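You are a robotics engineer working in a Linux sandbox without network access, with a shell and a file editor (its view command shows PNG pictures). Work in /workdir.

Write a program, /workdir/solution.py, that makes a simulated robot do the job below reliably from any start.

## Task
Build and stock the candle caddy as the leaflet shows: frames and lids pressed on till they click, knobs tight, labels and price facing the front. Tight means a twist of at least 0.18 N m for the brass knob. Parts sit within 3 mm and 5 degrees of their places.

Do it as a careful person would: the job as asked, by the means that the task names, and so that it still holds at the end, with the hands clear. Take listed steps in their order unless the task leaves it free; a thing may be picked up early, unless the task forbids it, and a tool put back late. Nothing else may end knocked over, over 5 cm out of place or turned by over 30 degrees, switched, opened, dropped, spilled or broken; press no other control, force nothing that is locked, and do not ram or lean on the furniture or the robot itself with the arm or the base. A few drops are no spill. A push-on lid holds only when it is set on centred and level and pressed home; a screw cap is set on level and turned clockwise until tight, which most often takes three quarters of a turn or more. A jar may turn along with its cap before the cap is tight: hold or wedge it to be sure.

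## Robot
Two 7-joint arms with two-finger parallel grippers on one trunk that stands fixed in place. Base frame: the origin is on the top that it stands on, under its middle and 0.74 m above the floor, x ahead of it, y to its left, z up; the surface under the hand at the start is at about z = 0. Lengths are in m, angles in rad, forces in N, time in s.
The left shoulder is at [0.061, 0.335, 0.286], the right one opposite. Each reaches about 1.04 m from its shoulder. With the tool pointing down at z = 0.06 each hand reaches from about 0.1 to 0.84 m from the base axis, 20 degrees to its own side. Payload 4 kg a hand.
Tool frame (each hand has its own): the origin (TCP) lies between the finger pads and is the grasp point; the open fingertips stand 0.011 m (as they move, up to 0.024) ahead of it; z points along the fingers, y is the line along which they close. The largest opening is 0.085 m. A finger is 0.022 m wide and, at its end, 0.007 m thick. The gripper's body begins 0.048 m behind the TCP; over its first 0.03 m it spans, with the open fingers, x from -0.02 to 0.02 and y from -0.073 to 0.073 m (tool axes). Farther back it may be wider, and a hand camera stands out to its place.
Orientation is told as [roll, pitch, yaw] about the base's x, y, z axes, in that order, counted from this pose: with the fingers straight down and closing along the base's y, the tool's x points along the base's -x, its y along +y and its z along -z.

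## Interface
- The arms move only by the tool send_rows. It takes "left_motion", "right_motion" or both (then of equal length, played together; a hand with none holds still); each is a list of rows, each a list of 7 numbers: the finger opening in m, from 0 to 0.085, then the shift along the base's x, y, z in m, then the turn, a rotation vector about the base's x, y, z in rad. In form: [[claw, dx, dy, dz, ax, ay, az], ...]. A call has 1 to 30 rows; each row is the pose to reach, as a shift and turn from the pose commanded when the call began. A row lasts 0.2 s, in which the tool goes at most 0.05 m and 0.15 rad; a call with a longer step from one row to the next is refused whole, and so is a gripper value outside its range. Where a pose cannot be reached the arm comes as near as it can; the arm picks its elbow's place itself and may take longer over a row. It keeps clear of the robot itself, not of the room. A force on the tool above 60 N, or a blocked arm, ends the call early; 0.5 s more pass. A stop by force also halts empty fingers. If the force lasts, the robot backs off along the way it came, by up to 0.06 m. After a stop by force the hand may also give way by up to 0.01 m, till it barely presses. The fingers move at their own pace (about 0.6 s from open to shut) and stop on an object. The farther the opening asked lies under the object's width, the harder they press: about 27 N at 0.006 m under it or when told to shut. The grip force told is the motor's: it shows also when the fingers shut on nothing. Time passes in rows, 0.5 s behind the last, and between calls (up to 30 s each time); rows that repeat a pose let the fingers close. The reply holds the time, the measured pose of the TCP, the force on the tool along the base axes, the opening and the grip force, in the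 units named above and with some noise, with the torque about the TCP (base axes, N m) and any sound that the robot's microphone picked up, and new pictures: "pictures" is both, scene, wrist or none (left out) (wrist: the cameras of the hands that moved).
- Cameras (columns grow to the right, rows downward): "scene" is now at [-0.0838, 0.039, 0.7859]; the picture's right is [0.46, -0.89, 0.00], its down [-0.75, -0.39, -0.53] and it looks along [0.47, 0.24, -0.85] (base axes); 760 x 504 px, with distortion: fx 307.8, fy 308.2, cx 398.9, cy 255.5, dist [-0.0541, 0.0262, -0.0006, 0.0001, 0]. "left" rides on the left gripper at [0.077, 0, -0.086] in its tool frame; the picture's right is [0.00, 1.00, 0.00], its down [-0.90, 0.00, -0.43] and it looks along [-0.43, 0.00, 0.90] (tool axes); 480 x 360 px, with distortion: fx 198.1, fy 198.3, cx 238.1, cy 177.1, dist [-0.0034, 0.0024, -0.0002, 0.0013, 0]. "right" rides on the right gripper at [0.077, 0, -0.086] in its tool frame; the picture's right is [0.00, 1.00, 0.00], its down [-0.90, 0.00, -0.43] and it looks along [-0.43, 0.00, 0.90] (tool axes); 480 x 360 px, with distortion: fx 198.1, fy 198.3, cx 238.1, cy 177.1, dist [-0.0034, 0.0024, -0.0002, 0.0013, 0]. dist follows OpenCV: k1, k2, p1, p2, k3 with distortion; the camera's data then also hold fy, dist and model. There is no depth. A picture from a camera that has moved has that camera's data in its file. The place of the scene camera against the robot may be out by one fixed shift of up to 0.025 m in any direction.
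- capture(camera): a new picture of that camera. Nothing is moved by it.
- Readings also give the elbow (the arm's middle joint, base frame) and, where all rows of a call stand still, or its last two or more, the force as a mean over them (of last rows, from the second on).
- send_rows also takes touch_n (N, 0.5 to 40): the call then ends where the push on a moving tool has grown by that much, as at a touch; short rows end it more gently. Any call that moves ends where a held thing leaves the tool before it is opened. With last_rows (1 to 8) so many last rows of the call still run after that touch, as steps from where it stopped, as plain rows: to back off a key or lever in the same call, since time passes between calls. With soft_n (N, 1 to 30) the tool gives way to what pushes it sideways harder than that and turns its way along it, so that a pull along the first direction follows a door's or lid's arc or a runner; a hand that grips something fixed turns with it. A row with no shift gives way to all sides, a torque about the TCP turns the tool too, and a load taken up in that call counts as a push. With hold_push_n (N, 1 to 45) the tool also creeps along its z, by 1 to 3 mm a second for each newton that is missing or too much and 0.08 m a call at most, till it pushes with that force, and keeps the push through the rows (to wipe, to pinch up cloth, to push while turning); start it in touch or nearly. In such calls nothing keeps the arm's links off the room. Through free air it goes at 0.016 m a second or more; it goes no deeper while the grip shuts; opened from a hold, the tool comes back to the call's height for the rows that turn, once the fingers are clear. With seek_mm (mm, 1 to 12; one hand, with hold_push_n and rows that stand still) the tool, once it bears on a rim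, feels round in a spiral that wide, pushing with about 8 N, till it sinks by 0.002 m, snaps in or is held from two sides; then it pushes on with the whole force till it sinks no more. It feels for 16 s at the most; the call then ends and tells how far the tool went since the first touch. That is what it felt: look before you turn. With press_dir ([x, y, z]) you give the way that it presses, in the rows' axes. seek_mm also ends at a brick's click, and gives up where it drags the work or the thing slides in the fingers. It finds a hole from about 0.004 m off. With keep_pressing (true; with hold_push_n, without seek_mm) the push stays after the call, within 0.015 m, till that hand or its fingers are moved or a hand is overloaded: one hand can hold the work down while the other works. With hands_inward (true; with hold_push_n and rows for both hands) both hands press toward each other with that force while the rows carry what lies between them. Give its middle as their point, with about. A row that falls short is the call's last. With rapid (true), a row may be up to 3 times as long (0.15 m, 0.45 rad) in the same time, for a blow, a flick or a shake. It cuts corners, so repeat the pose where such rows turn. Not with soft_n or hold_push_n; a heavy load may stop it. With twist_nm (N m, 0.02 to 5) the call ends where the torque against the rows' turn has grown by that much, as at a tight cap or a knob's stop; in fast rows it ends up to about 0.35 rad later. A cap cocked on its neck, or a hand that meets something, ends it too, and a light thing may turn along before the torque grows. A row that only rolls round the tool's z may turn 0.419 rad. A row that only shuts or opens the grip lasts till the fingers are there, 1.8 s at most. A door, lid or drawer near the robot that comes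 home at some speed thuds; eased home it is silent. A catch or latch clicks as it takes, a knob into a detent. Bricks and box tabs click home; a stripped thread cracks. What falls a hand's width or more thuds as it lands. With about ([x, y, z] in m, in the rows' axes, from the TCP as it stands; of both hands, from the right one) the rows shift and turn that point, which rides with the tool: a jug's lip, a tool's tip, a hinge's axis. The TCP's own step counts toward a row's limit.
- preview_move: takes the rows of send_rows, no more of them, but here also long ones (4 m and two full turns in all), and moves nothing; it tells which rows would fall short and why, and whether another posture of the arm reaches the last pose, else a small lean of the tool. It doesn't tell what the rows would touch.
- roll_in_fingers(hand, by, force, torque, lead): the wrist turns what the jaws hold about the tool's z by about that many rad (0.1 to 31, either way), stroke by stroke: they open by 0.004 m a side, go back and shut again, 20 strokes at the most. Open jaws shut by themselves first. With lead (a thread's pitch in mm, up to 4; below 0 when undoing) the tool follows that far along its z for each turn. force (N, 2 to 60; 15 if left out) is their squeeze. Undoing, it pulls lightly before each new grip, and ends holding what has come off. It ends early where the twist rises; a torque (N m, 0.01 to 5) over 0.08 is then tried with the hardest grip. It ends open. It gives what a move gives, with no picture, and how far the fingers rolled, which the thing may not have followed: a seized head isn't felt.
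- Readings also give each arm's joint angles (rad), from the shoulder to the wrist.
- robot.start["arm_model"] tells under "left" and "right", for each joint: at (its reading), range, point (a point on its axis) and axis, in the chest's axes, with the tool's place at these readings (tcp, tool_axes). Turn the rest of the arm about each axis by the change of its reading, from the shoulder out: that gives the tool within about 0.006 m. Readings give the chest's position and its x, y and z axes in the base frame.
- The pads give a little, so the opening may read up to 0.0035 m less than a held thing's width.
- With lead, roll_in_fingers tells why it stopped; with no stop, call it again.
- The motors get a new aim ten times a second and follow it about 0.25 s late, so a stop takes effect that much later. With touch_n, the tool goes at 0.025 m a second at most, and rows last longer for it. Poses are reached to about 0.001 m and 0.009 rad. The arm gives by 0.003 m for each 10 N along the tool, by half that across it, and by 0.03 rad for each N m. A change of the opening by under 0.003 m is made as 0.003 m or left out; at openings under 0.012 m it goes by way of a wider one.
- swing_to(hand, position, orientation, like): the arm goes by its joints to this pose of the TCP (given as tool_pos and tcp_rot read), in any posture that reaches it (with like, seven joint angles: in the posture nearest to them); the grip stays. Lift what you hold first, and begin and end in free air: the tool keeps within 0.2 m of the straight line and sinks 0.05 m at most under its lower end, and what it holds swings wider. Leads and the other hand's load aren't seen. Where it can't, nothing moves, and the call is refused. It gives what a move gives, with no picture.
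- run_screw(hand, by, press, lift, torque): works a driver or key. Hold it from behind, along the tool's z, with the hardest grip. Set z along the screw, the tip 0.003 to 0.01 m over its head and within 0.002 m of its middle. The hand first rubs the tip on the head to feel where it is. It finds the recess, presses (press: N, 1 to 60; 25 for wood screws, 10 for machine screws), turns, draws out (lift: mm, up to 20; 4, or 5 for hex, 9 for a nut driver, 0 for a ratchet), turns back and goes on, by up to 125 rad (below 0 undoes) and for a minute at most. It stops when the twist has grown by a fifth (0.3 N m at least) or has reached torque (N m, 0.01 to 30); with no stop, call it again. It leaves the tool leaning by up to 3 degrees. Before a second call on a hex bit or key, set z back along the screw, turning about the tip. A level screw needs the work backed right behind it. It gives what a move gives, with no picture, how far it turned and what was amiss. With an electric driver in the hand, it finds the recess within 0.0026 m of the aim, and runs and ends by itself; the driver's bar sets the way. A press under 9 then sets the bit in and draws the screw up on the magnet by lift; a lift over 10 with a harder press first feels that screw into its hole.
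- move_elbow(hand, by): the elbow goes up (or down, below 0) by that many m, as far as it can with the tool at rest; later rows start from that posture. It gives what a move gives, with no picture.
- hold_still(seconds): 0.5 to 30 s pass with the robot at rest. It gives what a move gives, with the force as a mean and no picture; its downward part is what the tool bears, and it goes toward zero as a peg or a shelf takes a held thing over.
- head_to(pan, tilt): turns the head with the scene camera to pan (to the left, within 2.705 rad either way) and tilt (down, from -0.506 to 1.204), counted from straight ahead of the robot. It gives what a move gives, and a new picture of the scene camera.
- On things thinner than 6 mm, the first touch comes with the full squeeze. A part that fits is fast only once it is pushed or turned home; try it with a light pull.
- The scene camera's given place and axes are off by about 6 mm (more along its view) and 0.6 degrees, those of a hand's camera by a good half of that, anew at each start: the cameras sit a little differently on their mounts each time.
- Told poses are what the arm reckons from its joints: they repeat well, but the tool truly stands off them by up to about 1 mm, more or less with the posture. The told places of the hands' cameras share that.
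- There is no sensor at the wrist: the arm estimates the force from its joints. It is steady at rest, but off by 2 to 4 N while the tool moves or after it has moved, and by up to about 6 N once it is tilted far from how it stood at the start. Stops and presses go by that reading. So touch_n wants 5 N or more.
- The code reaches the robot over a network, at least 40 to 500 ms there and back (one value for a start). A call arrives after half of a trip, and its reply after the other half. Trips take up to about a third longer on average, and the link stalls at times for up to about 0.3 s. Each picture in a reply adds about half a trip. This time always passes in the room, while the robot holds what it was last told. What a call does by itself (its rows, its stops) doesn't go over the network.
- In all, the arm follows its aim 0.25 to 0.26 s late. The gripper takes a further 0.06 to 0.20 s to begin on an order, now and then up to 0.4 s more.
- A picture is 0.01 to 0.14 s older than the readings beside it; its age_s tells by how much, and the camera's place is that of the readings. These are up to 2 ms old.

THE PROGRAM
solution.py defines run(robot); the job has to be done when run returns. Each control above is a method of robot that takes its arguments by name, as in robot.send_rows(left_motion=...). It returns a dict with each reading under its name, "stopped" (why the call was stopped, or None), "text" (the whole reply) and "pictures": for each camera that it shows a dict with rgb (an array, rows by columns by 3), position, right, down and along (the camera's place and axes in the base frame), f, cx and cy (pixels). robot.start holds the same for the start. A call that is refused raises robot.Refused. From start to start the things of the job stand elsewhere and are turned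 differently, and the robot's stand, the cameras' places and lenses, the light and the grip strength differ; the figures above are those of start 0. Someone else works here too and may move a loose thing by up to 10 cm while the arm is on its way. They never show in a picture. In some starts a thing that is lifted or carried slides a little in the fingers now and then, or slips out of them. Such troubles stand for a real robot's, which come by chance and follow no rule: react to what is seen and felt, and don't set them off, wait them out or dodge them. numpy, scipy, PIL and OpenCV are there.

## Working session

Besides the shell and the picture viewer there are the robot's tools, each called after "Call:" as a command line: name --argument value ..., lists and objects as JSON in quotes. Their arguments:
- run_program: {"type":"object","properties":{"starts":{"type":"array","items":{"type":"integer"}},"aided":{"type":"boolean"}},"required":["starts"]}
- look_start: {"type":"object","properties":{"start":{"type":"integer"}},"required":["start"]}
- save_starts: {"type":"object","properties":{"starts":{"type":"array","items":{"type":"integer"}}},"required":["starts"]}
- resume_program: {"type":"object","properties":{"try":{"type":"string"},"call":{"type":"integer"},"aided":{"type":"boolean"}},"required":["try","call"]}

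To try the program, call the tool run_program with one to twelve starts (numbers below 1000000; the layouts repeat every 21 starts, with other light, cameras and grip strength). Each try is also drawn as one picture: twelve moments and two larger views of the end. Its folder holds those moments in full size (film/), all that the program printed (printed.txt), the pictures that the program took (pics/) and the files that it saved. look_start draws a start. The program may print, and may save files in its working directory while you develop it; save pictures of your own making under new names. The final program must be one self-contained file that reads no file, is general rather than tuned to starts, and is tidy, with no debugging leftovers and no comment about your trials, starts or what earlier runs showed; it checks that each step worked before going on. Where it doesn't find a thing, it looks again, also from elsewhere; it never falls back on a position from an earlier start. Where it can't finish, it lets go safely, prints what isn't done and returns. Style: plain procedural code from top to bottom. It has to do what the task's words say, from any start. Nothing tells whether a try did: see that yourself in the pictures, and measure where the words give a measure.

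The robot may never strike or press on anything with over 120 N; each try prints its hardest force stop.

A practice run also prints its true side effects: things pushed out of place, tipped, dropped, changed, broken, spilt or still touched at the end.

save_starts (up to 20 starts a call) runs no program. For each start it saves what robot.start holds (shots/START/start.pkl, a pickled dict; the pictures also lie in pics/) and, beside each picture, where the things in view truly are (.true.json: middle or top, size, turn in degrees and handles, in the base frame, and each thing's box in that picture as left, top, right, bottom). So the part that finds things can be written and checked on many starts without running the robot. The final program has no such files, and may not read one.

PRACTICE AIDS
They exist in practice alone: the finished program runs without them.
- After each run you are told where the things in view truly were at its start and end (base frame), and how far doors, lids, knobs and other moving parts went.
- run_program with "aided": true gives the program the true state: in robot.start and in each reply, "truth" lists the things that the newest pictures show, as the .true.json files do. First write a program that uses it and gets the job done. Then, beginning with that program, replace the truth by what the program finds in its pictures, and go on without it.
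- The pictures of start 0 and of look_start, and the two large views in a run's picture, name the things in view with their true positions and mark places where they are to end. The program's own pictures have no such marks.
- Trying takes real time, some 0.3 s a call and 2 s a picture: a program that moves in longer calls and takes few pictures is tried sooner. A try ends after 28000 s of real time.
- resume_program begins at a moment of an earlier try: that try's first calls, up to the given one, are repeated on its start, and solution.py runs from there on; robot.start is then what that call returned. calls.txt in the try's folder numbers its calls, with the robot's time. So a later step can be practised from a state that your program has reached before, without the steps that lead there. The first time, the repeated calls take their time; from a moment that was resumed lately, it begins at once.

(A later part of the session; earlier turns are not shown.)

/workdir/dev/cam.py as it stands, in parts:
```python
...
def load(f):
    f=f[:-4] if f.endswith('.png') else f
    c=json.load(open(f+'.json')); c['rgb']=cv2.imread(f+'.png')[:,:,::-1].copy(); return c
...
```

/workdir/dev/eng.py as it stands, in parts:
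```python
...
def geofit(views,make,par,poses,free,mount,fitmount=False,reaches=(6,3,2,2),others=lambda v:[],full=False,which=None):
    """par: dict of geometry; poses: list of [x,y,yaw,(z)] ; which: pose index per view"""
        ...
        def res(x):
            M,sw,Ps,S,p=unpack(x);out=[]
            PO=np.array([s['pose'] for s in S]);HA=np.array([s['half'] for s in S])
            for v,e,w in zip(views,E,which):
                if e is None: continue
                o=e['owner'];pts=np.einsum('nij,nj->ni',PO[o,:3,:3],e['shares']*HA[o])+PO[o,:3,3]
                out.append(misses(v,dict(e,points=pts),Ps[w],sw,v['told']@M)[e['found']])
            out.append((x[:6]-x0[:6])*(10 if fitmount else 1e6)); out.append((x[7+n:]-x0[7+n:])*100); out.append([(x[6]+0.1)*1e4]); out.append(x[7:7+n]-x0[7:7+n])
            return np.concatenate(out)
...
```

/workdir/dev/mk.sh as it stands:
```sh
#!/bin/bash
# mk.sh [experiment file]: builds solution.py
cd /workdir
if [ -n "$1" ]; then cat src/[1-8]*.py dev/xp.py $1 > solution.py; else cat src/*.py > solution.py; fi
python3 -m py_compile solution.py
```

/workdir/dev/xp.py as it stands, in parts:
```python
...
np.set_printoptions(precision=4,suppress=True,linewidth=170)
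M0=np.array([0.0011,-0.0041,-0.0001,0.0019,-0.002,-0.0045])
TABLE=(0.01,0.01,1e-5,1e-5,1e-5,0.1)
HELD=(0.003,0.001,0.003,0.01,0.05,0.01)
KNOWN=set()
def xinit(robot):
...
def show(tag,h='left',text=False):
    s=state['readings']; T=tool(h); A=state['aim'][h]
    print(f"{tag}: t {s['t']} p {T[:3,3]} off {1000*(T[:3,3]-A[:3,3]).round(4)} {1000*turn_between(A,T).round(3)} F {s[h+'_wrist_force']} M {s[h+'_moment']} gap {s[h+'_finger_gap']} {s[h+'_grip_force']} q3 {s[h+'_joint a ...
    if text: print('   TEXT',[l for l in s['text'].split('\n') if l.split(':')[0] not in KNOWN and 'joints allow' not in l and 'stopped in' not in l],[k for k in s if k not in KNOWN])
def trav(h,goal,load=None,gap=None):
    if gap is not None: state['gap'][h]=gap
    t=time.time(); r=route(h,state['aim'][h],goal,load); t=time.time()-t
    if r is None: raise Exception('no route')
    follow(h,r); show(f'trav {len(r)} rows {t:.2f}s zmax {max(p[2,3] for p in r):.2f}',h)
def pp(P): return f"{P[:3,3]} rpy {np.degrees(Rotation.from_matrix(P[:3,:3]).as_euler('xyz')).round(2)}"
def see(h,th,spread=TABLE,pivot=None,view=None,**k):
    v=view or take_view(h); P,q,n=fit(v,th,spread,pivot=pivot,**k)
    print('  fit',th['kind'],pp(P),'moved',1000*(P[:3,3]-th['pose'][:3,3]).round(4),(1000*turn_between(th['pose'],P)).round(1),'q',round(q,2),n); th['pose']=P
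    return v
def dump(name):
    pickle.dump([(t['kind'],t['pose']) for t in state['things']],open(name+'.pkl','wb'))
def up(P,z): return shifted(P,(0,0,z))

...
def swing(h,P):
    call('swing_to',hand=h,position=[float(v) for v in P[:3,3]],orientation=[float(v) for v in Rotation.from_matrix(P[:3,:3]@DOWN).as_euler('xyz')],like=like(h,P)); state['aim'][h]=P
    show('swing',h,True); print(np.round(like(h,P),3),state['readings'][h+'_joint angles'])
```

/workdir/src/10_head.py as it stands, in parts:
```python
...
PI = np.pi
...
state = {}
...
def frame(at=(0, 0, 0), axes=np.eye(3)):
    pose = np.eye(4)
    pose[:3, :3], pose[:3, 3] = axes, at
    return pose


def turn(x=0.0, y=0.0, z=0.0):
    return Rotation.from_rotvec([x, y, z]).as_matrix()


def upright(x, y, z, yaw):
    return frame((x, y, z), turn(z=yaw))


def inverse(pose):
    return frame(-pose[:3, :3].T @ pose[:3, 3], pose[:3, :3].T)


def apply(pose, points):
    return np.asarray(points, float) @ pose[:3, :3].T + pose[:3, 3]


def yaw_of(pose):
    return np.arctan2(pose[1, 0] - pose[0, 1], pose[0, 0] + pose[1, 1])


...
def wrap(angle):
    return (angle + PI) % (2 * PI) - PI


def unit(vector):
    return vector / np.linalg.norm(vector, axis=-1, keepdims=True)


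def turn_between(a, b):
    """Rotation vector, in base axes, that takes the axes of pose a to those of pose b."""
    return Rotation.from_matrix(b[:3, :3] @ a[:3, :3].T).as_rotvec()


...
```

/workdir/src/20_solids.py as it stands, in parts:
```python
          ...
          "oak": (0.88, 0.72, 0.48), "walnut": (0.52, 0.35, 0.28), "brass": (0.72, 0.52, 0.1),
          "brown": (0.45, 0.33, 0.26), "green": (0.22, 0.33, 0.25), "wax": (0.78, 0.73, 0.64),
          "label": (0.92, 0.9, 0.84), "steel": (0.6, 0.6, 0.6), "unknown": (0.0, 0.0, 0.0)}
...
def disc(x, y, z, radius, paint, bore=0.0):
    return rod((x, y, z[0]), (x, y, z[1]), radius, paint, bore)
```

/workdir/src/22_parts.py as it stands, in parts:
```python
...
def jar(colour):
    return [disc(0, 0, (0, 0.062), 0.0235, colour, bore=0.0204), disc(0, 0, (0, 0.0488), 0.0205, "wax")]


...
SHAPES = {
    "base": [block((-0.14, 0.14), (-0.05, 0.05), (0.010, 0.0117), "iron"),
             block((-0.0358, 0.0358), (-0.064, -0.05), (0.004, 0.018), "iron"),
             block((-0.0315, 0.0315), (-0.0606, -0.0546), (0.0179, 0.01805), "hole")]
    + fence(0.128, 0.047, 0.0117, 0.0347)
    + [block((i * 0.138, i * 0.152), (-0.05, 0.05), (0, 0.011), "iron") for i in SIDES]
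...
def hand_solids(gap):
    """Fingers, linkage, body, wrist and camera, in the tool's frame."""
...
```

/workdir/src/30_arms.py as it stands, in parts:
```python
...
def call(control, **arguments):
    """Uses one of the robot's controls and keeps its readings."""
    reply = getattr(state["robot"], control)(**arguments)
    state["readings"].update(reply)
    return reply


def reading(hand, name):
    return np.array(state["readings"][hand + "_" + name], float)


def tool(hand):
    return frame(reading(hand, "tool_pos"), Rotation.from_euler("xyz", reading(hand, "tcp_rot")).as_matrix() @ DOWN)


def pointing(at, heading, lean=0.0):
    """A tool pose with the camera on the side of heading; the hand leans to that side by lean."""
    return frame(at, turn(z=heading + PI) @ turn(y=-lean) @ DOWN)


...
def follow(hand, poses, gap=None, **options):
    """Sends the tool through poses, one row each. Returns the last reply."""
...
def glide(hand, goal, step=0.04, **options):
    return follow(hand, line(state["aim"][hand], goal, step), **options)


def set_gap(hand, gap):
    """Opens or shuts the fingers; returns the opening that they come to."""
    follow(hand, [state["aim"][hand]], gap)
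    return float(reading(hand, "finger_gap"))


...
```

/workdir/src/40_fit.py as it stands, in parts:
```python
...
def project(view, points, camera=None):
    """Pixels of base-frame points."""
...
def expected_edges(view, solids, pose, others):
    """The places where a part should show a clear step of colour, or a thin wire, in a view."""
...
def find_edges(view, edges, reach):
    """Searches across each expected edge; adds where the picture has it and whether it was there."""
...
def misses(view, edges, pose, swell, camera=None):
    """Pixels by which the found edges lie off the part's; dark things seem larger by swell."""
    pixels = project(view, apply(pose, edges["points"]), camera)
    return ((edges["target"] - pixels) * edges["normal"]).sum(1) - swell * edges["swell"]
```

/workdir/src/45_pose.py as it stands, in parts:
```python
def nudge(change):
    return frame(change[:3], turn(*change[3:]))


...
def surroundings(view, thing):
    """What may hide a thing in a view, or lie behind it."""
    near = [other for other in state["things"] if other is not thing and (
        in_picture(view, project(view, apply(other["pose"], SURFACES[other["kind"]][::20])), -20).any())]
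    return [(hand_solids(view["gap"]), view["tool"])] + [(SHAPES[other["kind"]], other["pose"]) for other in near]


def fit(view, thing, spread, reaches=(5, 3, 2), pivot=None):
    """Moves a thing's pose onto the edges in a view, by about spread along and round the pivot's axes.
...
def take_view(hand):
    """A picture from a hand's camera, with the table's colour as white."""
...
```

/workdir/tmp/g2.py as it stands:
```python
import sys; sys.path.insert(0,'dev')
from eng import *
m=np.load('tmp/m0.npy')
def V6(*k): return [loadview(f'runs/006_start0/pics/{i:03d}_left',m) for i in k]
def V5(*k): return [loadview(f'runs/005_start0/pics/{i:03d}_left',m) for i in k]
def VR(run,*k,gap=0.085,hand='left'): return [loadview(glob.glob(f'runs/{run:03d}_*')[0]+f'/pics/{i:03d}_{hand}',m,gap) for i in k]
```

View /workdir/tmp/b.png

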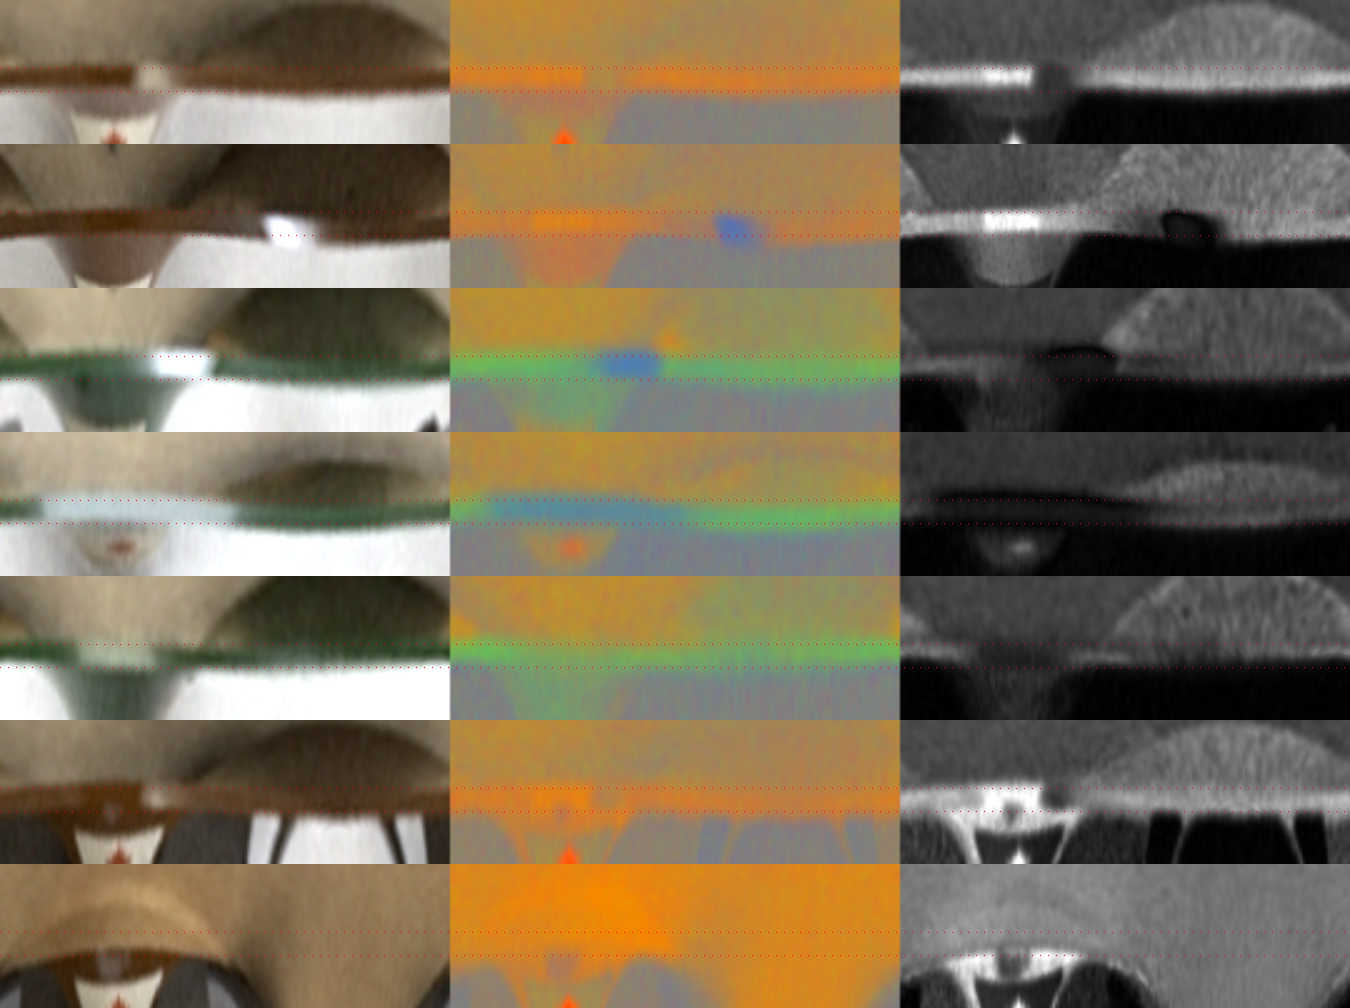

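```bash
cd /workdir; python3 - <<'EOF'
s=open('dev/eng.py').read()
s=s.replace("""o=e['owner'];pts=np.einsum('nij,nj->ni',PO[o,:3,:3],e['shares']*HA[o])+PO[o,:3,3]""","""o=e['owner'];loc=e['shares']*HA[o];BO=np.array([s['bore'] for s in S])[o];rad=np.hypot(*e['shares'][:,:2].T);inn=(BO>0)&(rad<0.999)
                loc[inn,:2]=e['shares'][inn,:2]/rad[inn,None]*BO[inn,None];pts=np.einsum('nij,nj->ni',PO[o,:3,:3],loc)+PO[o,:3,3]""")
open('dev/eng.py','w').write(s)
p='src/20_solids.py';s=open(p).read()
s=s.replace('"brown": (0.45, 0.33, 0.26), "green": (0.22, 0.33, 0.25), "wax": (0.78, 0.73, 0.64)','"brown": (0.33, 0.22, 0.13), "green": (0.24, 0.32, 0.23), "wax": (0.6, 0.55, 0.45)')
open(p,'w').write(s)
EOF
cat > tmp/t.py <<'EOF'
exec(open('tmp/g2.py').read())
def mk(col):
  def make(p): return [disc(0,0,(p['w']-0.001,p['H']),p['R'],col,p['r']),disc(0,0,(0,p['w']),p['r']+1e-4,'wax'),disc(0,0,(0,p['H']-0.0008),p['R']+0.0001,'unknown',p['R']-0.0002)]
  return make
par=dict(H=0.062,R=0.0235,r=0.0205,w=0.0488)
for col,V,W,P in (('brown',VR(7,7,9,gap=0.075)+VR(8,6,8,10,gap=0.075)+V5(15,17,20),None,[[0.437,0.4775,0]]),('green',VR(7,7,9,gap=0.075)+VR(8,8,10,gap=0.075)+V5(15,17,20),None,[[0.421,0.565,0]])):
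  _,Ps,S,p,E=geofit(V,mk(col),par,P,['R','r','w','H'],m,False,reaches=(4,3,2,2),which=W)
  print([None if e is None else (len(e['found']),round(float(np.median(np.abs(misses(v,e,Ps[0],0)[e['found']]))),2)) for v,e in zip(V,E)])
  state['things']=[]
  SHAPES['c']=S
  for v in V:
    P,q,n=fit(v,dict(kind='c',pose=Ps[0]),(0.01,0.01,1e-5,1e-5,1e-5,1e-5)); print((1000*(P[:2,3]-Ps[0][:2,3])).round(2),round(q,2),n,end=' | ')
  print()
EOF
python3 tmp/t.py
```

```text
mount [ 0.0011 -0.0041 -0.0001  0.0019 -0.002  -0.0045] swell -0.1 poses [0.437  0.4775 0.    ] mad 0.0 14
{'R': 23.5, 'r': 20.5, 'w': 48.8, 'H': 62.0}
[None, None, None, None, None, None, None, None]
[-1.09 -0.32] 0.9 69 | [-1.22 -0.64] 0.66 58 | [-0.39  0.35] 0.9 70 | [-0.57  0.32] 0.9 71 | [-1.26 -0.68] 0.57 51 | [-0.01  0.32] 1.0 72 | [-0.3   0.26] 1.0 74 | [ 0.42 -0.23] 0.95 71 | 
mount [ 0.0011 -0.0041 -0.0001  0.0019 -0.002  -0.0045] swell -0.1 poses [0.4198 0.5651 0.2466] mad 0.36248303994849174 280
{'R': 23.97, 'r': 22.48, 'w': 45.97, 'H': 61.84}
[(54, 0.42), (35, 0.04), (54, 0.71), (36, 1.2), (49, 0.78), (57, 1.2), (61, 0.87)]
[-0.65 -0.9 ] 0.92 48 | [-2.83  0.83] 0.52 17 | [-0.31  0.19] 0.96 50 | [-0.6  -0.28] 0.29 10 | [0.03 0.65] 1.0 46 | [ 0.28 -0.15] 0.95 53 | [ 0.07 -0.76] 0.85 50 | 
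```

```bash
cd /workdir; cat > tmp/t.py <<'EOF'
exec(open('tmp/g2.py').read())
np.set_printoptions(precision=2)
def make(p,col): return [disc(0,0,(p['w']-0.001,p['H']),p['R'],col,p['r']),disc(0,0,(0,p['w']),p['r']+1e-4,'wax'),disc(0,0,(0,p['H']-0.0008),p['R']+0.0001,'unknown',p['R']-0.0002)]
par=dict(H=0.062,R=0.0235,r=0.0205,w=0.0488)
state['things']=[]
for col,V,P0 in (('brown',VR(7,7,9,gap=0.075)+VR(8,6,8,10,gap=0.075)+V5(15,17,20),upright(0.4368,0.4777,0,0)),('green',VR(7,7,gap=0.075)+VR(8,8,gap=0.075)+V5(15,17,20),upright(0.4198,0.565,0,0))):
  S=make(par,col)
  for v in V:
    e=find_edges(v,expected_edges(v,S,P0,[(hand_solids(v['gap']),v['tool'])]),3)
    d=(e['target']-e['pixels']); W=apply(P0,e['points']); rad=unit(e['points']*(1,1,0)); dp=(project(v,W+1e-3*rad)-e['pixels']); mm=(d*e['normal']).sum(1)/(dp*e['normal']).sum(1)
    eye=v['camera'][:3,3]-P0[:3,3]; ang=np.degrees(wrap(np.arctan2(rad[:,1],rad[:,0])-np.arctan2(eye[1],eye[0])-PI))
    r=np.hypot(*e['points'][:,:2].T)
    print(v['name'][5:8],v['name'][-8:-5],'eye',eye)
    for name,sel,edges in (('outer',r>0.023,np.arange(-120,121,30)),('wax',(r<0.021)&(e['points'][:,2]<0.05),np.arange(-60,61,30)),('inner',(r<0.021)&(e['points'][:,2]>0.06),np.arange(120,241,30))):
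        a=ang%360 if name=='inner' else ang
        print('   ',name,[round(float(np.median(mm[s])),1) if (s:=sel&e['found']&(a>=lo)&(a<lo+30)).any() else None for lo in edges[:-1]],end='')
    print()
EOF
python3 tmp/t.py
```

```text
007 007 eye [0.08 0.01 0.2 ]
    outer [-0.7, -0.1, 0.3, 0.7, 1.0, 0.9, 0.6, 0.1]    wax [-0.0, 0.4, 0.8, 0.7]    inner [-0.3, -0.7, -0.8, 2.0]
007 009 eye [0.08 0.01 0.14]
    outer [-0.5, -0.0, 0.5, -1.8, 1.5, 1.3, 1.0, 0.4]    wax [None, None, None, None]    inner [-0.2, -0.6, -0.8, -1.5]
008 006 eye [0.08 0.01 0.2 ]
    outer [0.0, 0.2, 0.2, 0.2, 0.1, -0.0, -0.2, -0.3]    wax [-0.4, -0.3, -0.3, -0.3]    inner [-0.1, -0.1, -0.0, -2.1]
008 008 eye [0.08 0.01 0.2 ]
    outer [0.1, 0.3, 0.4, 0.5, 0.4, 0.1, -0.1, -0.3]    wax [-0.1, 0.1, 0.0, -0.1]    inner [-0.1, -0.2, -0.1, None]
008 010 eye [0.08 0.01 0.14]
    outer [-0.2, 0.3, -2.1, 1.5, 1.6, 1.4, 0.9, 0.4]    wax [None, None, None, None]    inner [-0.3, -0.6, -0.7, None]
005 015 eye [0.01 0.04 0.22]
    outer [0.0, -0.0, -0.1, -0.1, -0.1, 0.0, 0.2, 0.3]    wax [None, None, None, None]    inner [0.5, 0.6, 0.3, 0.4]
005 017 eye [0.08 0.04 0.2 ]
    outer [0.1, 0.0, 0.1, 0.1, -0.1, -0.1, -0.1, -0.2]    wax [-0.5, -0.5, -0.4, None]    inner [-0.0, 0.0, 0.1, 0.1]
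005 020 eye [-0.11  0.04  0.2 ]
    outer [-0.1, 0.3, 0.8, 0.8, 0.5, 0.3, -0.0, -0.3]    wax [0.6, 0.4, 0.6, -0.2]    inner [-0.7, -0.7, -0.4, -0.4]
007 007 eye [ 0.1  -0.08  0.2 ]
    outer [-1.2, -1.0, -0.6, -0.1, 0.5, 0.8, 1.0, 0.8]    wax [None, -0.6, 0.0, 0.5]    inner [0.5, 0.0, -0.3, 2.1]
008 008 eye [ 0.1  -0.08  0.2 ]
    outer [-0.0, 0.2, 0.5, 0.6, 0.6, 0.4, 0.1, -0.2]    wax [None, 0.0, -0.1, 0.0]    inner [-0.3, -0.4, -0.2, 2.7]
005 015 eye [ 0.03 -0.04  0.22]
    outer [0.5, 0.8, 1.0, 1.0, 0.8, 0.4, -0.1, -0.5]    wax [None, None, None, None]    inner [2.3, 2.5, None, None]
005 017 eye [ 0.1  -0.04  0.2 ]
    outer [-0.1, -0.0, 0.0, 0.1, -0.0, 0.0, -0.1, -0.2]    wax [-0.4, -0.5, -0.5, -0.6]    inner [-0.1, -0.0, -0.0, -0.0]
005 020 eye [-0.1  -0.04  0.2 ]
    outer [0.3, 0.5, 0.5, 0.2, -0.1, -0.4, -0.8, -0.9]    wax [0.4, -0.0, -0.4, -0.6]    inner [-0.6, 2.6, 2.8, 0.1]
```

```bash
cd /workdir; python3 - <<'EOF'
p='src/22_parts.py';s=open(p).read()
s=s.replace('''    return [disc(0, 0, (0, 0.062), 0.0235, colour, bore=0.0204), disc(0, 0, (0, 0.0488), 0.0205, "wax")]''','''    """A candle; its glossy side mirrors the table, so only rim and wax show their edges."""
    return [disc(0, 0, (0.0476, 0.062), 0.0235, colour, bore=0.0205), disc(0, 0, (0, 0.0486), 0.0206, "wax"),
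            disc(0, 0, (0, 0.0612), 0.0236, "unknown", bore=0.0233)]''')
open(p,'w').write(s)
p='dev/xp.py';s=open(p).read()
a=s.index("    if text: print");b=s.index("def trav")
s=s[:a]+"    if text: print('   TEXT',[l for l in s['text'].split('\\n') if l.split(':')[0] not in KNOWN and 'joints allow' not in l and 'stopped in' not in l and 'mean force' not in l])\n"+s[b:]
s=s.replace("    v=view or take_view(h);","    if view is None: call('hold_still',seconds=0.5)\n    v=view or take_view(h);")
s+='''
def snap(h): call('hold_still',seconds=0.5); return take_view(h)
'''
open(p,'w').write(s)
EOF
cat > dev/ex3.py <<'EOF'
def run(robot):
    X=xinit(robot); h='left'
    swing('right',pointing((0.40,-0.26,0.42),0.2))
    base=X['base']; front=yaw_of(base['pose'])-PI/2; B=base['pose']
    for a,z,lean,x in [(-2.2,0.13,0,0),(-1.5,0.25,0,0),(-1.5,0.07,0,-0.06),(-0.8,0.16,-0.3,0),(0,0.07,0,0),(0,0.13,0,0),(0,0.28,0,0),(0,0.1,0.5,0),(0.8,0.13,0,0),(1.5,0.07,0,0.06),(1.5,0.16,-0.35,0),(1.5,0.25,0,0),(1.5,0.1,0.45,0.1),(2.4,0.13,0,0)]:
        trav(h,pointing(apply(B,(x,0,z)),front+a,lean)); snap(h)
    # frame
    f=X['f1']
    G=pointing(f['pose'][:3,3]+(0,0,0.21),yaw_of(f['pose']))
    trav(h,up(G,0.07),gap=0.05); v=see(h,f,(0.01,0.01,1e-5,0.01,0.01,0.1))
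    G=pointing(apply(f['pose'],(0,0,0.21)),yaw_of(f['pose']))
    glide(h,G); show('at grasp'); see(h,f,(0.002,0.002,1e-5,0.01,0.01,0.1))
    set_gap(h,0.005); show('shut',text=True)
    held=inverse(tool(h))@f['pose']; print('held',pp(held))
    glide(h,up(G,0.03),0.01); show('lifted',text=True)
    glide(h,up(G,0.09)); f['pose']=tool(h)@held; see(h,f,HELD,tool(h)); held=inverse(tool(h))@f['pose']; print('held',pp(held))
    tgt=B@frame((0.145,0,0.014),turn(z=PI))
    P=pointing(apply(tgt,(0,0,0.21)),yaw_of(tgt))
    trav(h,up(P,0.04),(f,held)); f['pose']=tool(h)@held; v=see(h,f,HELD,tool(h)); see(h,base,view=v); held=inverse(tool(h))@f['pose']; print('held',pp(held))
    tgt=base['pose']@frame((0.145,0,0.014),turn(z=PI))
    P=tgt@inverse(held); print('P',pp(P))
    glide(h,up(P,0.026)); show('above'); f['pose']=tool(h)@held; v=see(h,f,HELD,tool(h)); see(h,base,view=v); print('target',pp(tgt))
    glide(h,up(P,-0.005),touch_n=6); show('touch',text=True); print('expected z',P[2,3]); snap(h)
    for F in (8,12,16,20,25):
        r=follow(h,[state['aim'][h]]*8,hold_push_n=F); show(f'push {F}',text=True)
        if r.get('heard'): break
    snap(h)
    set_gap(h,0.05); show('open',text=True)
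    glide(h,up(P,0.07)); f['pose']=tgt.copy(); see(h,f,(0.002,0.002,0.003,0.02,0.02,0.02))
    dump('things')
EOF
dev/mk.sh dev/ex3.py
```

```text
(no output)
```

Call:
run_program --starts '[0]'

```text
start 0: the program ran to its end; ended at 98 s after 75 calls; force stops 0; side effects: none; picture: runs/009_start0/film.png
truly, at the start (base frame, m): caddy base middle [0.374, 0.226, 0.018], turned 86.0 degrees; upper tier middle [0.513, 0.259, 0.014], turned 91.0 degrees; wooden handle bar middle [0.18, 0.222, 0.008], turned -94.0 degrees; small brown candle middle [0.438, 0.478, 0.031], turned 98.0 degrees; small green candle middle [0.421, 0.565, 0.031], turned 43.0 degrees; small brown candle middle [0.344, 0.687, 0.031], turned 103.0 degrees; small green candle middle [0.281, 0.519, 0.031], turned 104.0 degrees; small brown candle middle [0.243, 0.618, 0.031], turned 174.0 degrees; chalk price sign middle [0.553, 0.686, 0.023], turned 111.0 degrees; end frame middle [0.278, -0.141, 0.131], turned 82.0 degrees; brass knob middle [0.571, 0.471, 0.012], turned 115.0 degrees; end frame middle [0.29, -0.052, 0.131], turned 82.0 degrees; brass knob middle [0.544, 0.552, 0.012], turned 101.0 degrees; small candle lid middle [0.564, 0.027, 0.009], turned 107.0 degrees; small candle lid middle [0.528, -0.05, 0.009], turned 111.0 degrees; small candle lid middle [0.563, -0.187, 0.009], turned 86.0 degrees
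truly, at the end (base frame, m): caddy base middle [0.374, 0.226, 0.018], turned 86.0 degrees; upper tier middle [0.513, 0.259, 0.014], turned 91.0 degrees; wooden handle bar middle [0.18, 0.222, 0.008], turned -94.0 degrees; small brown candle middle [0.438, 0.478, 0.031], turned 98.0 degrees; small green candle middle [0.421, 0.565, 0.031], turned 43.0 degrees; small brown candle middle [0.344, 0.687, 0.031], turned 103.0 degrees; small green candle middle [0.281, 0.519, 0.031], turned 104.0 degrees; small brown candle middle [0.243, 0.618, 0.031], turned 174.0 degrees; chalk price sign middle [0.553, 0.686, 0.023], turned 111.0 degrees; end frame middle [0.278, -0.141, 0.131], turned 82.0 degrees; brass knob middle [0.571, 0.471, 0.012], turned 115.0 degrees; end frame middle [0.378, 0.371, 0.137], turned -94.0 degrees; brass knob middle [0.544, 0.552, 0.012], turned 101.0 degrees; small candle lid middle [0.564, 0.027, 0.009], turned 107.0 degrees; small candle lid middle [0.528, -0.05, 0.009], turned 111.0 degrees; small candle lid middle [0.563, -0.187, 0.009], turned 86.0 degrees
69.9 p [ 0.2901 -0.0518  0.2166] off [0.1 0.8 0.6] [ 2. -0.  1.] F [-0.1, -0.8, -1.2] M [0.15, 0.02, -0.01] gap 0.016 24.2 q3 1.093 stop None
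   TEXT []
held [-0.0002 -0.0004  0.2106] rpy [-179.9     0.38   -0.03]
lifted: t 71.2 p [ 0.2895 -0.0524  0.2468] off [-0.5  0.2  0.8] [ 2. -2.  1.] F [0.0, 0.0, -2.3] M [0.12, -0.01, -0.03] gap 0.016 24.3 q3 1.112 stop None
   TEXT []
  fit frame [ 0.2898 -0.0525  0.0951] rpy [-0.03 -0.38 82.37] moved [-0.1 -0.4 -0.4] [-3.4 -1.9 -2.4] q 0.98 157
held [-0.0004 -0.0008  0.2107] rpy [-179.92    0.26    0.11]
trav 27 rows 0.02s zmax 0.31: t 79.9 p [0.3761 0.3712 0.2639] off [-0.9  0.5 -0.1] [2. 3. 8.] F [-0.6, 0.8, -1.4] M [-0.08, -0.14, -0.07] gap 0.016 23.9 q3 0.796 stop None
  fit frame [0.3755 0.3705 0.0532] rpy [ -0.16  -0.48 -94.19] moved [-0.9 -1.5  0. ] [-5.8  1.6 -6.5] q 0.99 220
  fit base [0.3663 0.225  0.    ] rpy [-0.    0.   85.86] moved [-0.2 -1.1  0. ] [-0.  -0.   0.1] q 0.99 114
held [0.0011 0.0002 0.211 ] rpy [-179.93    0.6     0.02]
P [0.3772 0.3685 0.225 ] rpy [179.93   0.6  -94.12]
above: t 81.8 p [0.3771 0.3684 0.2514] off [-0.1 -0.1  0.4] [ 3. -1. -2.] F [-1.1, 0.0, -1.2] M [0.07, -0.15, 0.05] gap 0.016 24.9 q3 0.866 stop None
  fit frame [0.377  0.37   0.0399] rpy [  0.06   0.13 -94.23] moved [ 0.  -0.2 -0.5] [-1.2  0.2  0.3] q 0.98 212
  fit base [ 0.3662  0.2252 -0.    ] rpy [-0.    0.   85.79] moved [-0.2  0.2 -0. ] [-0.   0.  -1.2] q 1.0 122
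target [0.3768 0.3696 0.014 ] rpy [  0.    -0.   -94.14]
touch: t 85.1 p [0.3774 0.3686 0.2241] off [0. 0. 0.] [0. 0. 0.] F [-0.6, -0.6, 0.7] M [0.08, -0.03, -0.1] gap 0.016 25.0 q3 0.852 stop stopped in row 1 (left hand): the force on the tool changed by as much as was asked; the c
   TEXT []
expected z 0.22498900603699426
push 8: t 88.4 p [0.3776 0.3684 0.224 ] off [0. 0. 0.] [0. 0. 0.] F [-0.8, -0.6, 7.1] M [0.16, 0.07, -0.11] gap 0.016 24.9 q3 0.85 stop None
   TEXT []
push 12: t 90.5 p [0.3783 0.3685 0.2241] off [0. 0. 0.] [0. 0. 0.] F [-1.1, -0.6, 9.8] M [0.16, 0.09, -0.1] gap 0.016 24.2 q3 0.848 stop None
   TEXT []
push 16: t 92.7 p [0.378  0.3703 0.2229] off [0. 0. 0.] [0. 0. 0.] F [-3.4, 1.5, 15.3] M [-0.03, 0.03, -0.09] gap 0.016 25.2 q3 0.85 stop None
   TEXT ['heard: snap']
open: t 95.8 p [0.3776 0.3708 0.2228] off [-0.4  0.5 -0.1] [0. 2. 0.] F [-0.3, -0.4, -0.1] M [0.0, -0.08, -0.06] gap 0.0504 0.0 q3 0.848 stop None
   TEXT []
  fit frame [0.3772 0.371  0.0105] rpy [  0.03  -0.33 -94.11] moved [ 0.4  1.4 -3.5] [-5.8 -0.1  0.5] q 0.98 188
```

```bash
cd /workdir; cat runs/009_start0/printed.txt | cut -c1-210 | sed -n '18,48p'; ls runs/009_start0/pics | grep png | tr '\n' ' '
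```

```text
trav 15 rows 0.04s zmax 0.33: t 65.4 p [ 0.2887 -0.0531  0.2862] off [-0.6 -0.   0.2] [ 3. -0. -0.] F [-0.9, -0.5, -0.8] M [0.1, -0.24, 0.04] gap 0.0504 0.1 q3 1.129 stop None
  fit frame [ 0.2897 -0.052   0.006 ] rpy [ 0.1  -0.15 82.43] moved [ 0.4  1.1 -0. ] [ 2.9  1.3 -1.3] q 0.94 198
at grasp: t 67.5 p [ 0.2904 -0.0517  0.2162] off [0.4 0.9 0.2] [ 2. -0.  1.] F [-0.4, -0.8, -1.0] M [0.16, 0.02, -0.04] gap 0.0504 0.0 q3 1.091 stop None
  fit frame [ 0.2898 -0.0515  0.006 ] rpy [ 0.1  -0.5  82.51] moved [0.1 0.4 0. ] [ 6.  -0.8  1.4] q 0.96 266
shut: t 69.9 p [ 0.2901 -0.0518  0.2166] off [0.1 0.8 0.6] [ 2. -0.  1.] F [-0.1, -0.8, -1.2] M [0.15, 0.02, -0.01] gap 0.016 24.2 q3 1.093 stop None
   TEXT []
held [-0.0002 -0.0004  0.2106] rpy [-179.9     0.38   -0.03]
lifted: t 71.2 p [ 0.2895 -0.0524  0.2468] off [-0.5  0.2  0.8] [ 2. -2.  1.] F [0.0, 0.0, -2.3] M [0.12, -0.01, -0.03] gap 0.016 24.3 q3 1.112 stop None
   TEXT []
  fit frame [ 0.2898 -0.0525  0.0951] rpy [-0.03 -0.38 82.37] moved [-0.1 -0.4 -0.4] [-3.4 -1.9 -2.4] q 0.98 157
held [-0.0004 -0.0008  0.2107] rpy [-179.92    0.26    0.11]
trav 27 rows 0.02s zmax 0.31: t 79.9 p [0.3761 0.3712 0.2639] off [-0.9  0.5 -0.1] [2. 3. 8.] F [-0.6, 0.8, -1.4] M [-0.08, -0.14, -0.07] gap 0.016 23.9 q3 0.796 stop None
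  fit frame [0.3755 0.3705 0.0532] rpy [ -0.16  -0.48 -94.19] moved [-0.9 -1.5  0. ] [-5.8  1.6 -6.5] q 0.99 220
  fit base [0.3663 0.225  0.    ] rpy [-0.    0.   85.86] moved [-0.2 -1.1  0. ] [-0.  -0.   0.1] q 0.99 114
held [0.0011 0.0002 0.211 ] rpy [-179.93    0.6     0.02]
P [0.3772 0.3685 0.225 ] rpy [179.93   0.6  -94.12]
above: t 81.8 p [0.3771 0.3684 0.2514] off [-0.1 -0.1  0.4] [ 3. -1. -2.] F [-1.1, 0.0, -1.2] M [0.07, -0.15, 0.05] gap 0.016 24.9 q3 0.866 stop None
  fit frame [0.377  0.37   0.0399] rpy [  0.06   0.13 -94.23] moved [ 0.  -0.2 -0.5] [-1.2  0.2  0.3] q 0.98 212
  fit base [ 0.3662  0.2252 -0.    ] rpy [-0.    0.   85.79] moved [-0.2  0.2 -0. ] [-0.   0.  -1.2] q 1.0 122
target [0.3768 0.3696 0.014 ] rpy [  0.    -0.   -94.14]
touch: t 85.1 p [0.3774 0.3686 0.2241] off [0. 0. 0.] [0. 0. 0.] F [-0.6, -0.6, 0.7] M [0.08, -0.03, -0.1] gap 0.016 25.0 q3 0.852 stop stopped in row 1 (left hand): the force on the tool changed by as much as 
   TEXT []
expected z 0.22498900603699426
push 8: t 88.4 p [0.3776 0.3684 0.224 ] off [0. 0. 0.] [0. 0. 0.] F [-0.8, -0.6, 7.1] M [0.16, 0.07, -0.11] gap 0.016 24.9 q3 0.85 stop None
   TEXT []
push 12: t 90.5 p [0.3783 0.3685 0.2241] off [0. 0. 0.] [0. 0. 0.] F [-1.1, -0.6, 9.8] M [0.16, 0.09, -0.1] gap 0.016 24.2 q3 0.848 stop None
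   TEXT []
push 16: t 92.7 p [0.378  0.3703 0.2229] off [0. 0. 0.] [0. 0. 0.] F [-3.4, 1.5, 15.3] M [-0.03, 0.03, -0.09] gap 0.016 25.2 q3 0.85 stop None
   TEXT ['heard: snap']
open: t 95.8 p [0.3776 0.3708 0.2228] off [-0.4  0.5 -0.1] [0. 2. 0.] F [-0.3, -0.4, -0.1] M [0.0, -0.08, -0.06] gap 0.0504 0.0 q3 0.848 stop None
   TEXT []
000_left.png 000_right.png 000_scene.png 008_left.png 012_left.png 015_left.png 019_left.png 022_left.png 026_left.png 029_left.png 033_left.png 036_left.png 040_left.png 043_left.png 047_left.png 050_left.png 054_left.png 058_left.png 061_left.png 067_left.png 072_left.png 075_left.png 079_left.png 085_left.png 090_left.png 
```

```bash
cd /workdir; cat runs/009_start0/printed.txt | cut -c1-210 | sed -n '4,17p' | sed 's/F \[.*gap//' ; cat > tmp/t.py <<'EOF'
exec(open('tmp/g2.py').read())
V=VR(9,8,12,15,19,22,26,29,33,36,40,43,47,50,54)
exec(open('dev/xp.py').read())
class R: start=pickle.load(open('shots/0/start.pkl','rb'))
X=xinit(R)
base=X['base']
def calib(V,x0,extra=False):
    x=x0.copy()
    for reach in (3,2,2):
        E=[]
        P=upright(x[6],x[7],x[9],x[8])
        for v in V:
            v['camera']=v['told']@nudge(x[:6]); E.append(find_edges(v,expected_edges(v,SHAPES['base'],P,surroundings(v,base)),reach))
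        def res(x): return np.concatenate([misses(v,e,upright(x[6],x[7],x[9],x[8]),x[10],v['told']@nudge(x[:6]))[e['found']] for v,e in zip(V,E)]+[[x[9]*(1 if extra else 1e6)]])
        r=least_squares(res,x,loss='soft_l1',f_scale=0.3,x_scale=1e-3); x=r.x
    return x,np.median(np.abs(r.fun))
x0=np.r_[m,0.3665,0.2261,1.4985,0,-0.1]
np.set_printoptions(precision=2)
def pr(x): print(1000*x[0][:6],1000*x[0][6:10],x[0][10].round(2),round(x[1],3))
x=calib(V,x0);pr(x); pr(calib(V,x0,True))
for sub in ([0,5,8,13],[0,4,6,8,13],[1,2,7,9,11,12],[0,2,4,6,9,13],[1,4,6,9,11]): pr(calib([V[i] for i in sub],x0))
x=x[0];np.save('tmp/m1.npy',x[:6])
for v in V:
    v['camera']=v['told']@nudge(x[:6]); base['pose']=upright(x[6],x[7],0,x[8])
    P,q,n=fit(v,base,(0.01,0.01,0.01,0.02,0.02,0.02),(2,2)); P2,q2,n=fit(v,base,TABLE,(2,2))
    print(1000*(P[:3,3]-base['pose'][:3,3]),1000*turn_between(base['pose'],P),round(q,2),n,'| flat',1000*(P2[:2,3]-base['pose'][:2,3]),(1000*turn_between(base['pose'],P2))[2].round(1),round(q2,2))
EOF
python3 tmp/t.py
```

```text
trav 48 rows 0.03s zmax 0.26: t 18.6 p [0.3658 0.2259 0.1305] off [-0.7 -0.2  0.5] [ 0.  0. -1.]  0.0852 0.1 q3 -0.281 stop None
trav 9 rows 0.01s zmax 0.25: t 22.1 p [0.3664 0.2263 0.25  ] off [-0.1  0.2  0. ] [ 0.  0. -0.]  0.0852 0.1 q3 -0.258 stop None
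trav 7 rows 0.01s zmax 0.25: t 25.3 p [0.3612 0.166  0.0699] off [-1.  -0.3 -0.1] [ 2. -0. -3.]  0.0852 0.1 q3 -0.236 stop None
trav 10 rows 0.01s zmax 0.16: t 29.0 p [0.3667 0.2264 0.1601] off [0.2 0.3 0.1] [-2. -1.  5.]  0.0852 0.0 q3 -0.255 stop None
trav 10 rows 0.01s zmax 0.16: t 32.8 p [0.366  0.2265 0.0695] off [-0.5  0.4 -0.5] [-2.  0. -2.]  0.0852 0.1 q3 0.127 stop None
trav 2 rows 0.01s zmax 0.13: t 34.9 p [0.3662 0.2263 0.13  ] off [-0.3  0.2  0. ] [-3. -5. -3.]  0.0852 0.0 q3 0.164 stop None
trav 4 rows 0.01s zmax 0.28: t 37.4 p [0.3663 0.2264 0.2808] off [-0.2  0.3  0.8] [-3. -5. -3.]  0.0852 0.1 q3 0.166 stop None
trav 9 rows 0.01s zmax 0.28: t 40.9 p [0.3658 0.2265 0.0998] off [-0.7  0.4 -0.2] [ 3. -1. -4.]  0.0852 0.0 q3 0.192 stop None
trav 9 rows 0.01s zmax 0.13: t 44.4 p [0.3671 0.2261 0.1307] off [0.6 0.  0.7] [-0. -3.  4.]  0.0852 0.0 q3 0.431 stop None
trav 8 rows 0.01s zmax 0.13: t 47.7 p [0.3707 0.2864 0.0701] off [-0.1  0.5  0.1] [3. 4. 2.]  0.0852 0.2 q3 0.517 stop None
trav 6 rows 0.01s zmax 0.16: t 50.6 p [0.367  0.2259 0.1605] off [ 0.5 -0.2  0.5] [ 6. -1. -3.]  0.0852 0.0 q3 0.911 stop None
trav 6 rows 0.01s zmax 0.25: t 53.5 p [0.3663 0.2258 0.2502] off [-0.2 -0.3  0.2] [ 2.  3. -2.]  0.0852 0.1 q3 0.977 stop None
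trav 8 rows 0.01s zmax 0.25: t 57.0 p [0.3736 0.3271 0.1001] off [-0.1  1.3  0.1] [-4.  2. -4.]  0.0852 0.2 q3 0.597 stop None
trav 10 rows 0.01s zmax 0.13: t 60.7 p [0.3661 0.2259 0.1301] off [-0.4 -0.2  0.1] [ 7. -0. -1.]  0.0852 0.0 q3 1.197 stop None
[ 0.88 -3.47  0.28  4.78 -1.94 -4.53] [ 366.47  226.15 1497.69   -0.  ] -0.09 0.184
[ 0.82 -3.97  0.87  4.03 -1.73 -4.8 ] [ 366.45  226.17 1497.94   -0.74] -0.08 0.165
[  5.68  -3.01   0.03   6.04 -27.84  51.18] [ 366.45  226.14 1436.29   -0.  ] -0.05 0.112
[ -4.04  -3.5    0.29   4.42  23.9  -59.73] [ 366.38  226.13 1558.88   -0.  ] -0.1 0.099
[ 1.09 -3.48  0.37  4.41 -2.75 -4.17] [ 366.58  226.13 1496.49   -0.  ] -0.11 0.262
[ 0.67 -3.53  0.23  4.9  -1.15 -5.86] [ 366.4   226.22 1499.39   -0.  ] -0.05 0.132
[ 1.19 -3.61  0.49  4.05 -3.2  -2.5 ] [ 366.33  226.05 1495.57   -0.  ] -0.13 0.137
[ 0.02  0.12 -0.3 ] [-2.27 -1.26 -0.49] 0.99 431 | flat [-0.09  0.12] 0.2 0.98
[ 0.2  -0.5  -0.75] [-5.51 -3.97 -0.77] 0.99 218 | flat [ 0.11 -0.42] -0.9 0.99
[0.02 0.25 0.26] [ 1.33 -1.33 -0.18] 0.89 527 | flat [-0.02  0.22] -0.2 0.89
[-0.13 -0.08 -0.39] [-3.3   5.77  0.66] 0.97 248 | flat [ 0.02 -0.09] 0.4 0.97
[ 0.02 -0.04  0.35] [-2.64 -3.62  0.92] 0.9 660 | flat [-0.16  0.12] 0.4 0.88
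[-0.46  0.16 -0.69] [-0.9   7.42  0.3 ] 0.99 732 | flat [-0.13  0.12] -0.2 0.98
[-0.07  0.09 -0.86] [-0.61  7.73  0.64] 1.0 189 | flat [0.13 0.03] 0.5 0.99
[0.45 0.11 0.04] [-2.53 -3.75  0.99] 0.96 854 | flat [ 0.35 -0.  ] -0.4 0.95
[-0.1  -0.02 -0.17] [-1.48  4.76  0.55] 0.99 734 | flat [-0.02 -0.1 ] 0.1 0.99
[-0.08 -0.05  0.33] [-2.62 -0.09  0.34] 0.91 528 | flat [-0.13  0.  ] -0.0 0.9
[-0.37  0.    0.05] [3.19 1.04 1.29] 0.99 272 | flat [-0.34  0.11] 1.2 0.99
[-0.06 -0.08 -0.18] [ 5.53 -1.98  0.37] 1.0 220 | flat [-0.09  0.04] 0.4 1.0
[ 0.25 -0.    0.41] [-1.78  5.14 -0.44] 0.8 357 | flat [ 0.19 -0.11] -1.3 0.78
[ 0.06 -0.21 -0.08] [-1.14 -2.46  0.34] 0.99 588 | flat [ 0.01 -0.29] 0.7 0.99
```

```bash
cd /workdir
tail -3 runs/009_start0/calls.txt; python3 - <<'EOF'
p='dev/xp.py';s=open(p).read()
s=s.replace("M0=np.array([0.0011,-0.0041,-0.0001,0.0019,-0.002,-0.0045])","M0=np.array([0.88,-3.47,0.28,4.78,-1.94,-4.53])/1000")
s=s.replace("    if gap is not None: state['gap'][h]=gap\n","    if gap is not None: state['gap'][h]=gap\n    if abs(reading(h,'joint angles')[2])>0.4: call('move_elbow',hand=h,by=0.2); show('elbow',h,True)\n")
s+='''
def pick(h,th,grip,openg,shut,hover=0.06,lift=0.04,spread=HELD):
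    """grip: tool pose in the thing's frame"""
    trav(h,up(th['pose']@grip,hover),gap=openg); see(h,th)
    G=th['pose']@grip; glide(h,G,0.02); set_gap(h,shut); show('shut',h,True)
    held=inverse(tool(h))@th['pose']
    glide(h,up(G,lift),0.015); show('lifted',h,True); th['pose']=tool(h)@held; see(h,th,spread,tool(h)); held=inverse(tool(h))@th['pose']; print('held',pp(held))
    return held
'''
open(p,'w').write(s)
EOF
cat > dev/ex4.py <<'EOF'
def run(robot):
    X=xinit(robot); h='left'
    base=X['base']; B=base['pose']; front=yaw_of(B)-PI/2
    X['f1']['pose']=B@frame((0.145,0,0.012))
    f=X['f2']
    held=pick(h,f,pointing((0,0,0.21),0),0.05,0.005,0.07,0.06)
    tgt=B@frame((-0.145,0,0.012))
    trav(h,up(tgt@inverse(held),0.04),(f,held)); f['pose']=tool(h)@held; v=see(h,f,HELD,tool(h)); see(h,base,view=v); held=inverse(tool(h))@f['pose']; print('held',pp(held))
    tgt=base['pose']@frame((-0.145,0,0.012))
    P=tgt@inverse(held)
    glide(h,up(P,0.028)); show('above')
    glide(h,up(P,-0.005),touch_n=6); show('touch',text=True); print('expected z',P[2,3])
    r=follow(h,[state['aim'][h]]*8,hold_push_n=19); show(f'push',text=True)
    set_gap(h,0.05); glide(h,up(P,0.07)); f['pose']=tgt.copy(); see(h,f,(0.002,0.002,0.003,0.02,0.02,0.02))
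    # tier
    t=X['tier']
    held=pick(h,t,pointing((0,0,0.028),0),0.085,0.045,0.1,0.04)
    tgt=B@frame((0,0,0.1277))
    P=tgt@inverse(held)
    trav(h,up(P,0.15),(t,held)); t['pose']=tool(h)@held; v=see(h,t,HELD,tool(h)); held=inverse(tool(h))@t['pose']; print('held',pp(held))
    P=tgt@inverse(held)
    glide(h,up(P,0.137)); show('above'); snap(h)
    glide(h,up(P,-0.005),touch_n=6); show('touch',text=True); print('expected z',P[2,3]); snap(h)
    set_gap(h,0.08); glide(h,up(P,0.13)); t['pose']=tgt.copy(); see(h,t,(0.002,0.002,0.003,0.02,0.02,0.02))
    # bar
    b=X['bar']
    held=pick(h,b,pointing((-0.05,0,0.026),PI,0.4),0.05,0.01,0.08,0.04)
    tgt=B@frame((0,0,0.2345))
    P=tgt@inverse(held)
    trav(h,up(P,0.045),(b,held)); b['pose']=tool(h)@held; v=see(h,b,HELD,tool(h)); held=inverse(tool(h))@b['pose']; print('held',pp(held))
    P=tgt@inverse(held)
    glide(h,up(P,0.031)); show('above'); snap(h)
    glide(h,up(P,-0.005),touch_n=6); show('touch',text=True); print('expected z',P[2,3]); snap(h)
    set_gap(h,0.05); glide(h,up(P,0.08)); b['pose']=tgt.copy(); see(h,b,(0.002,0.002,0.003,0.02,0.02,0.02))
    dump('things')
EOF
dev/mk.sh dev/ex4.py
```

```text
73 96.8 s send_rows
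74 97.8 s hold_still
75 97.8 s capture
```

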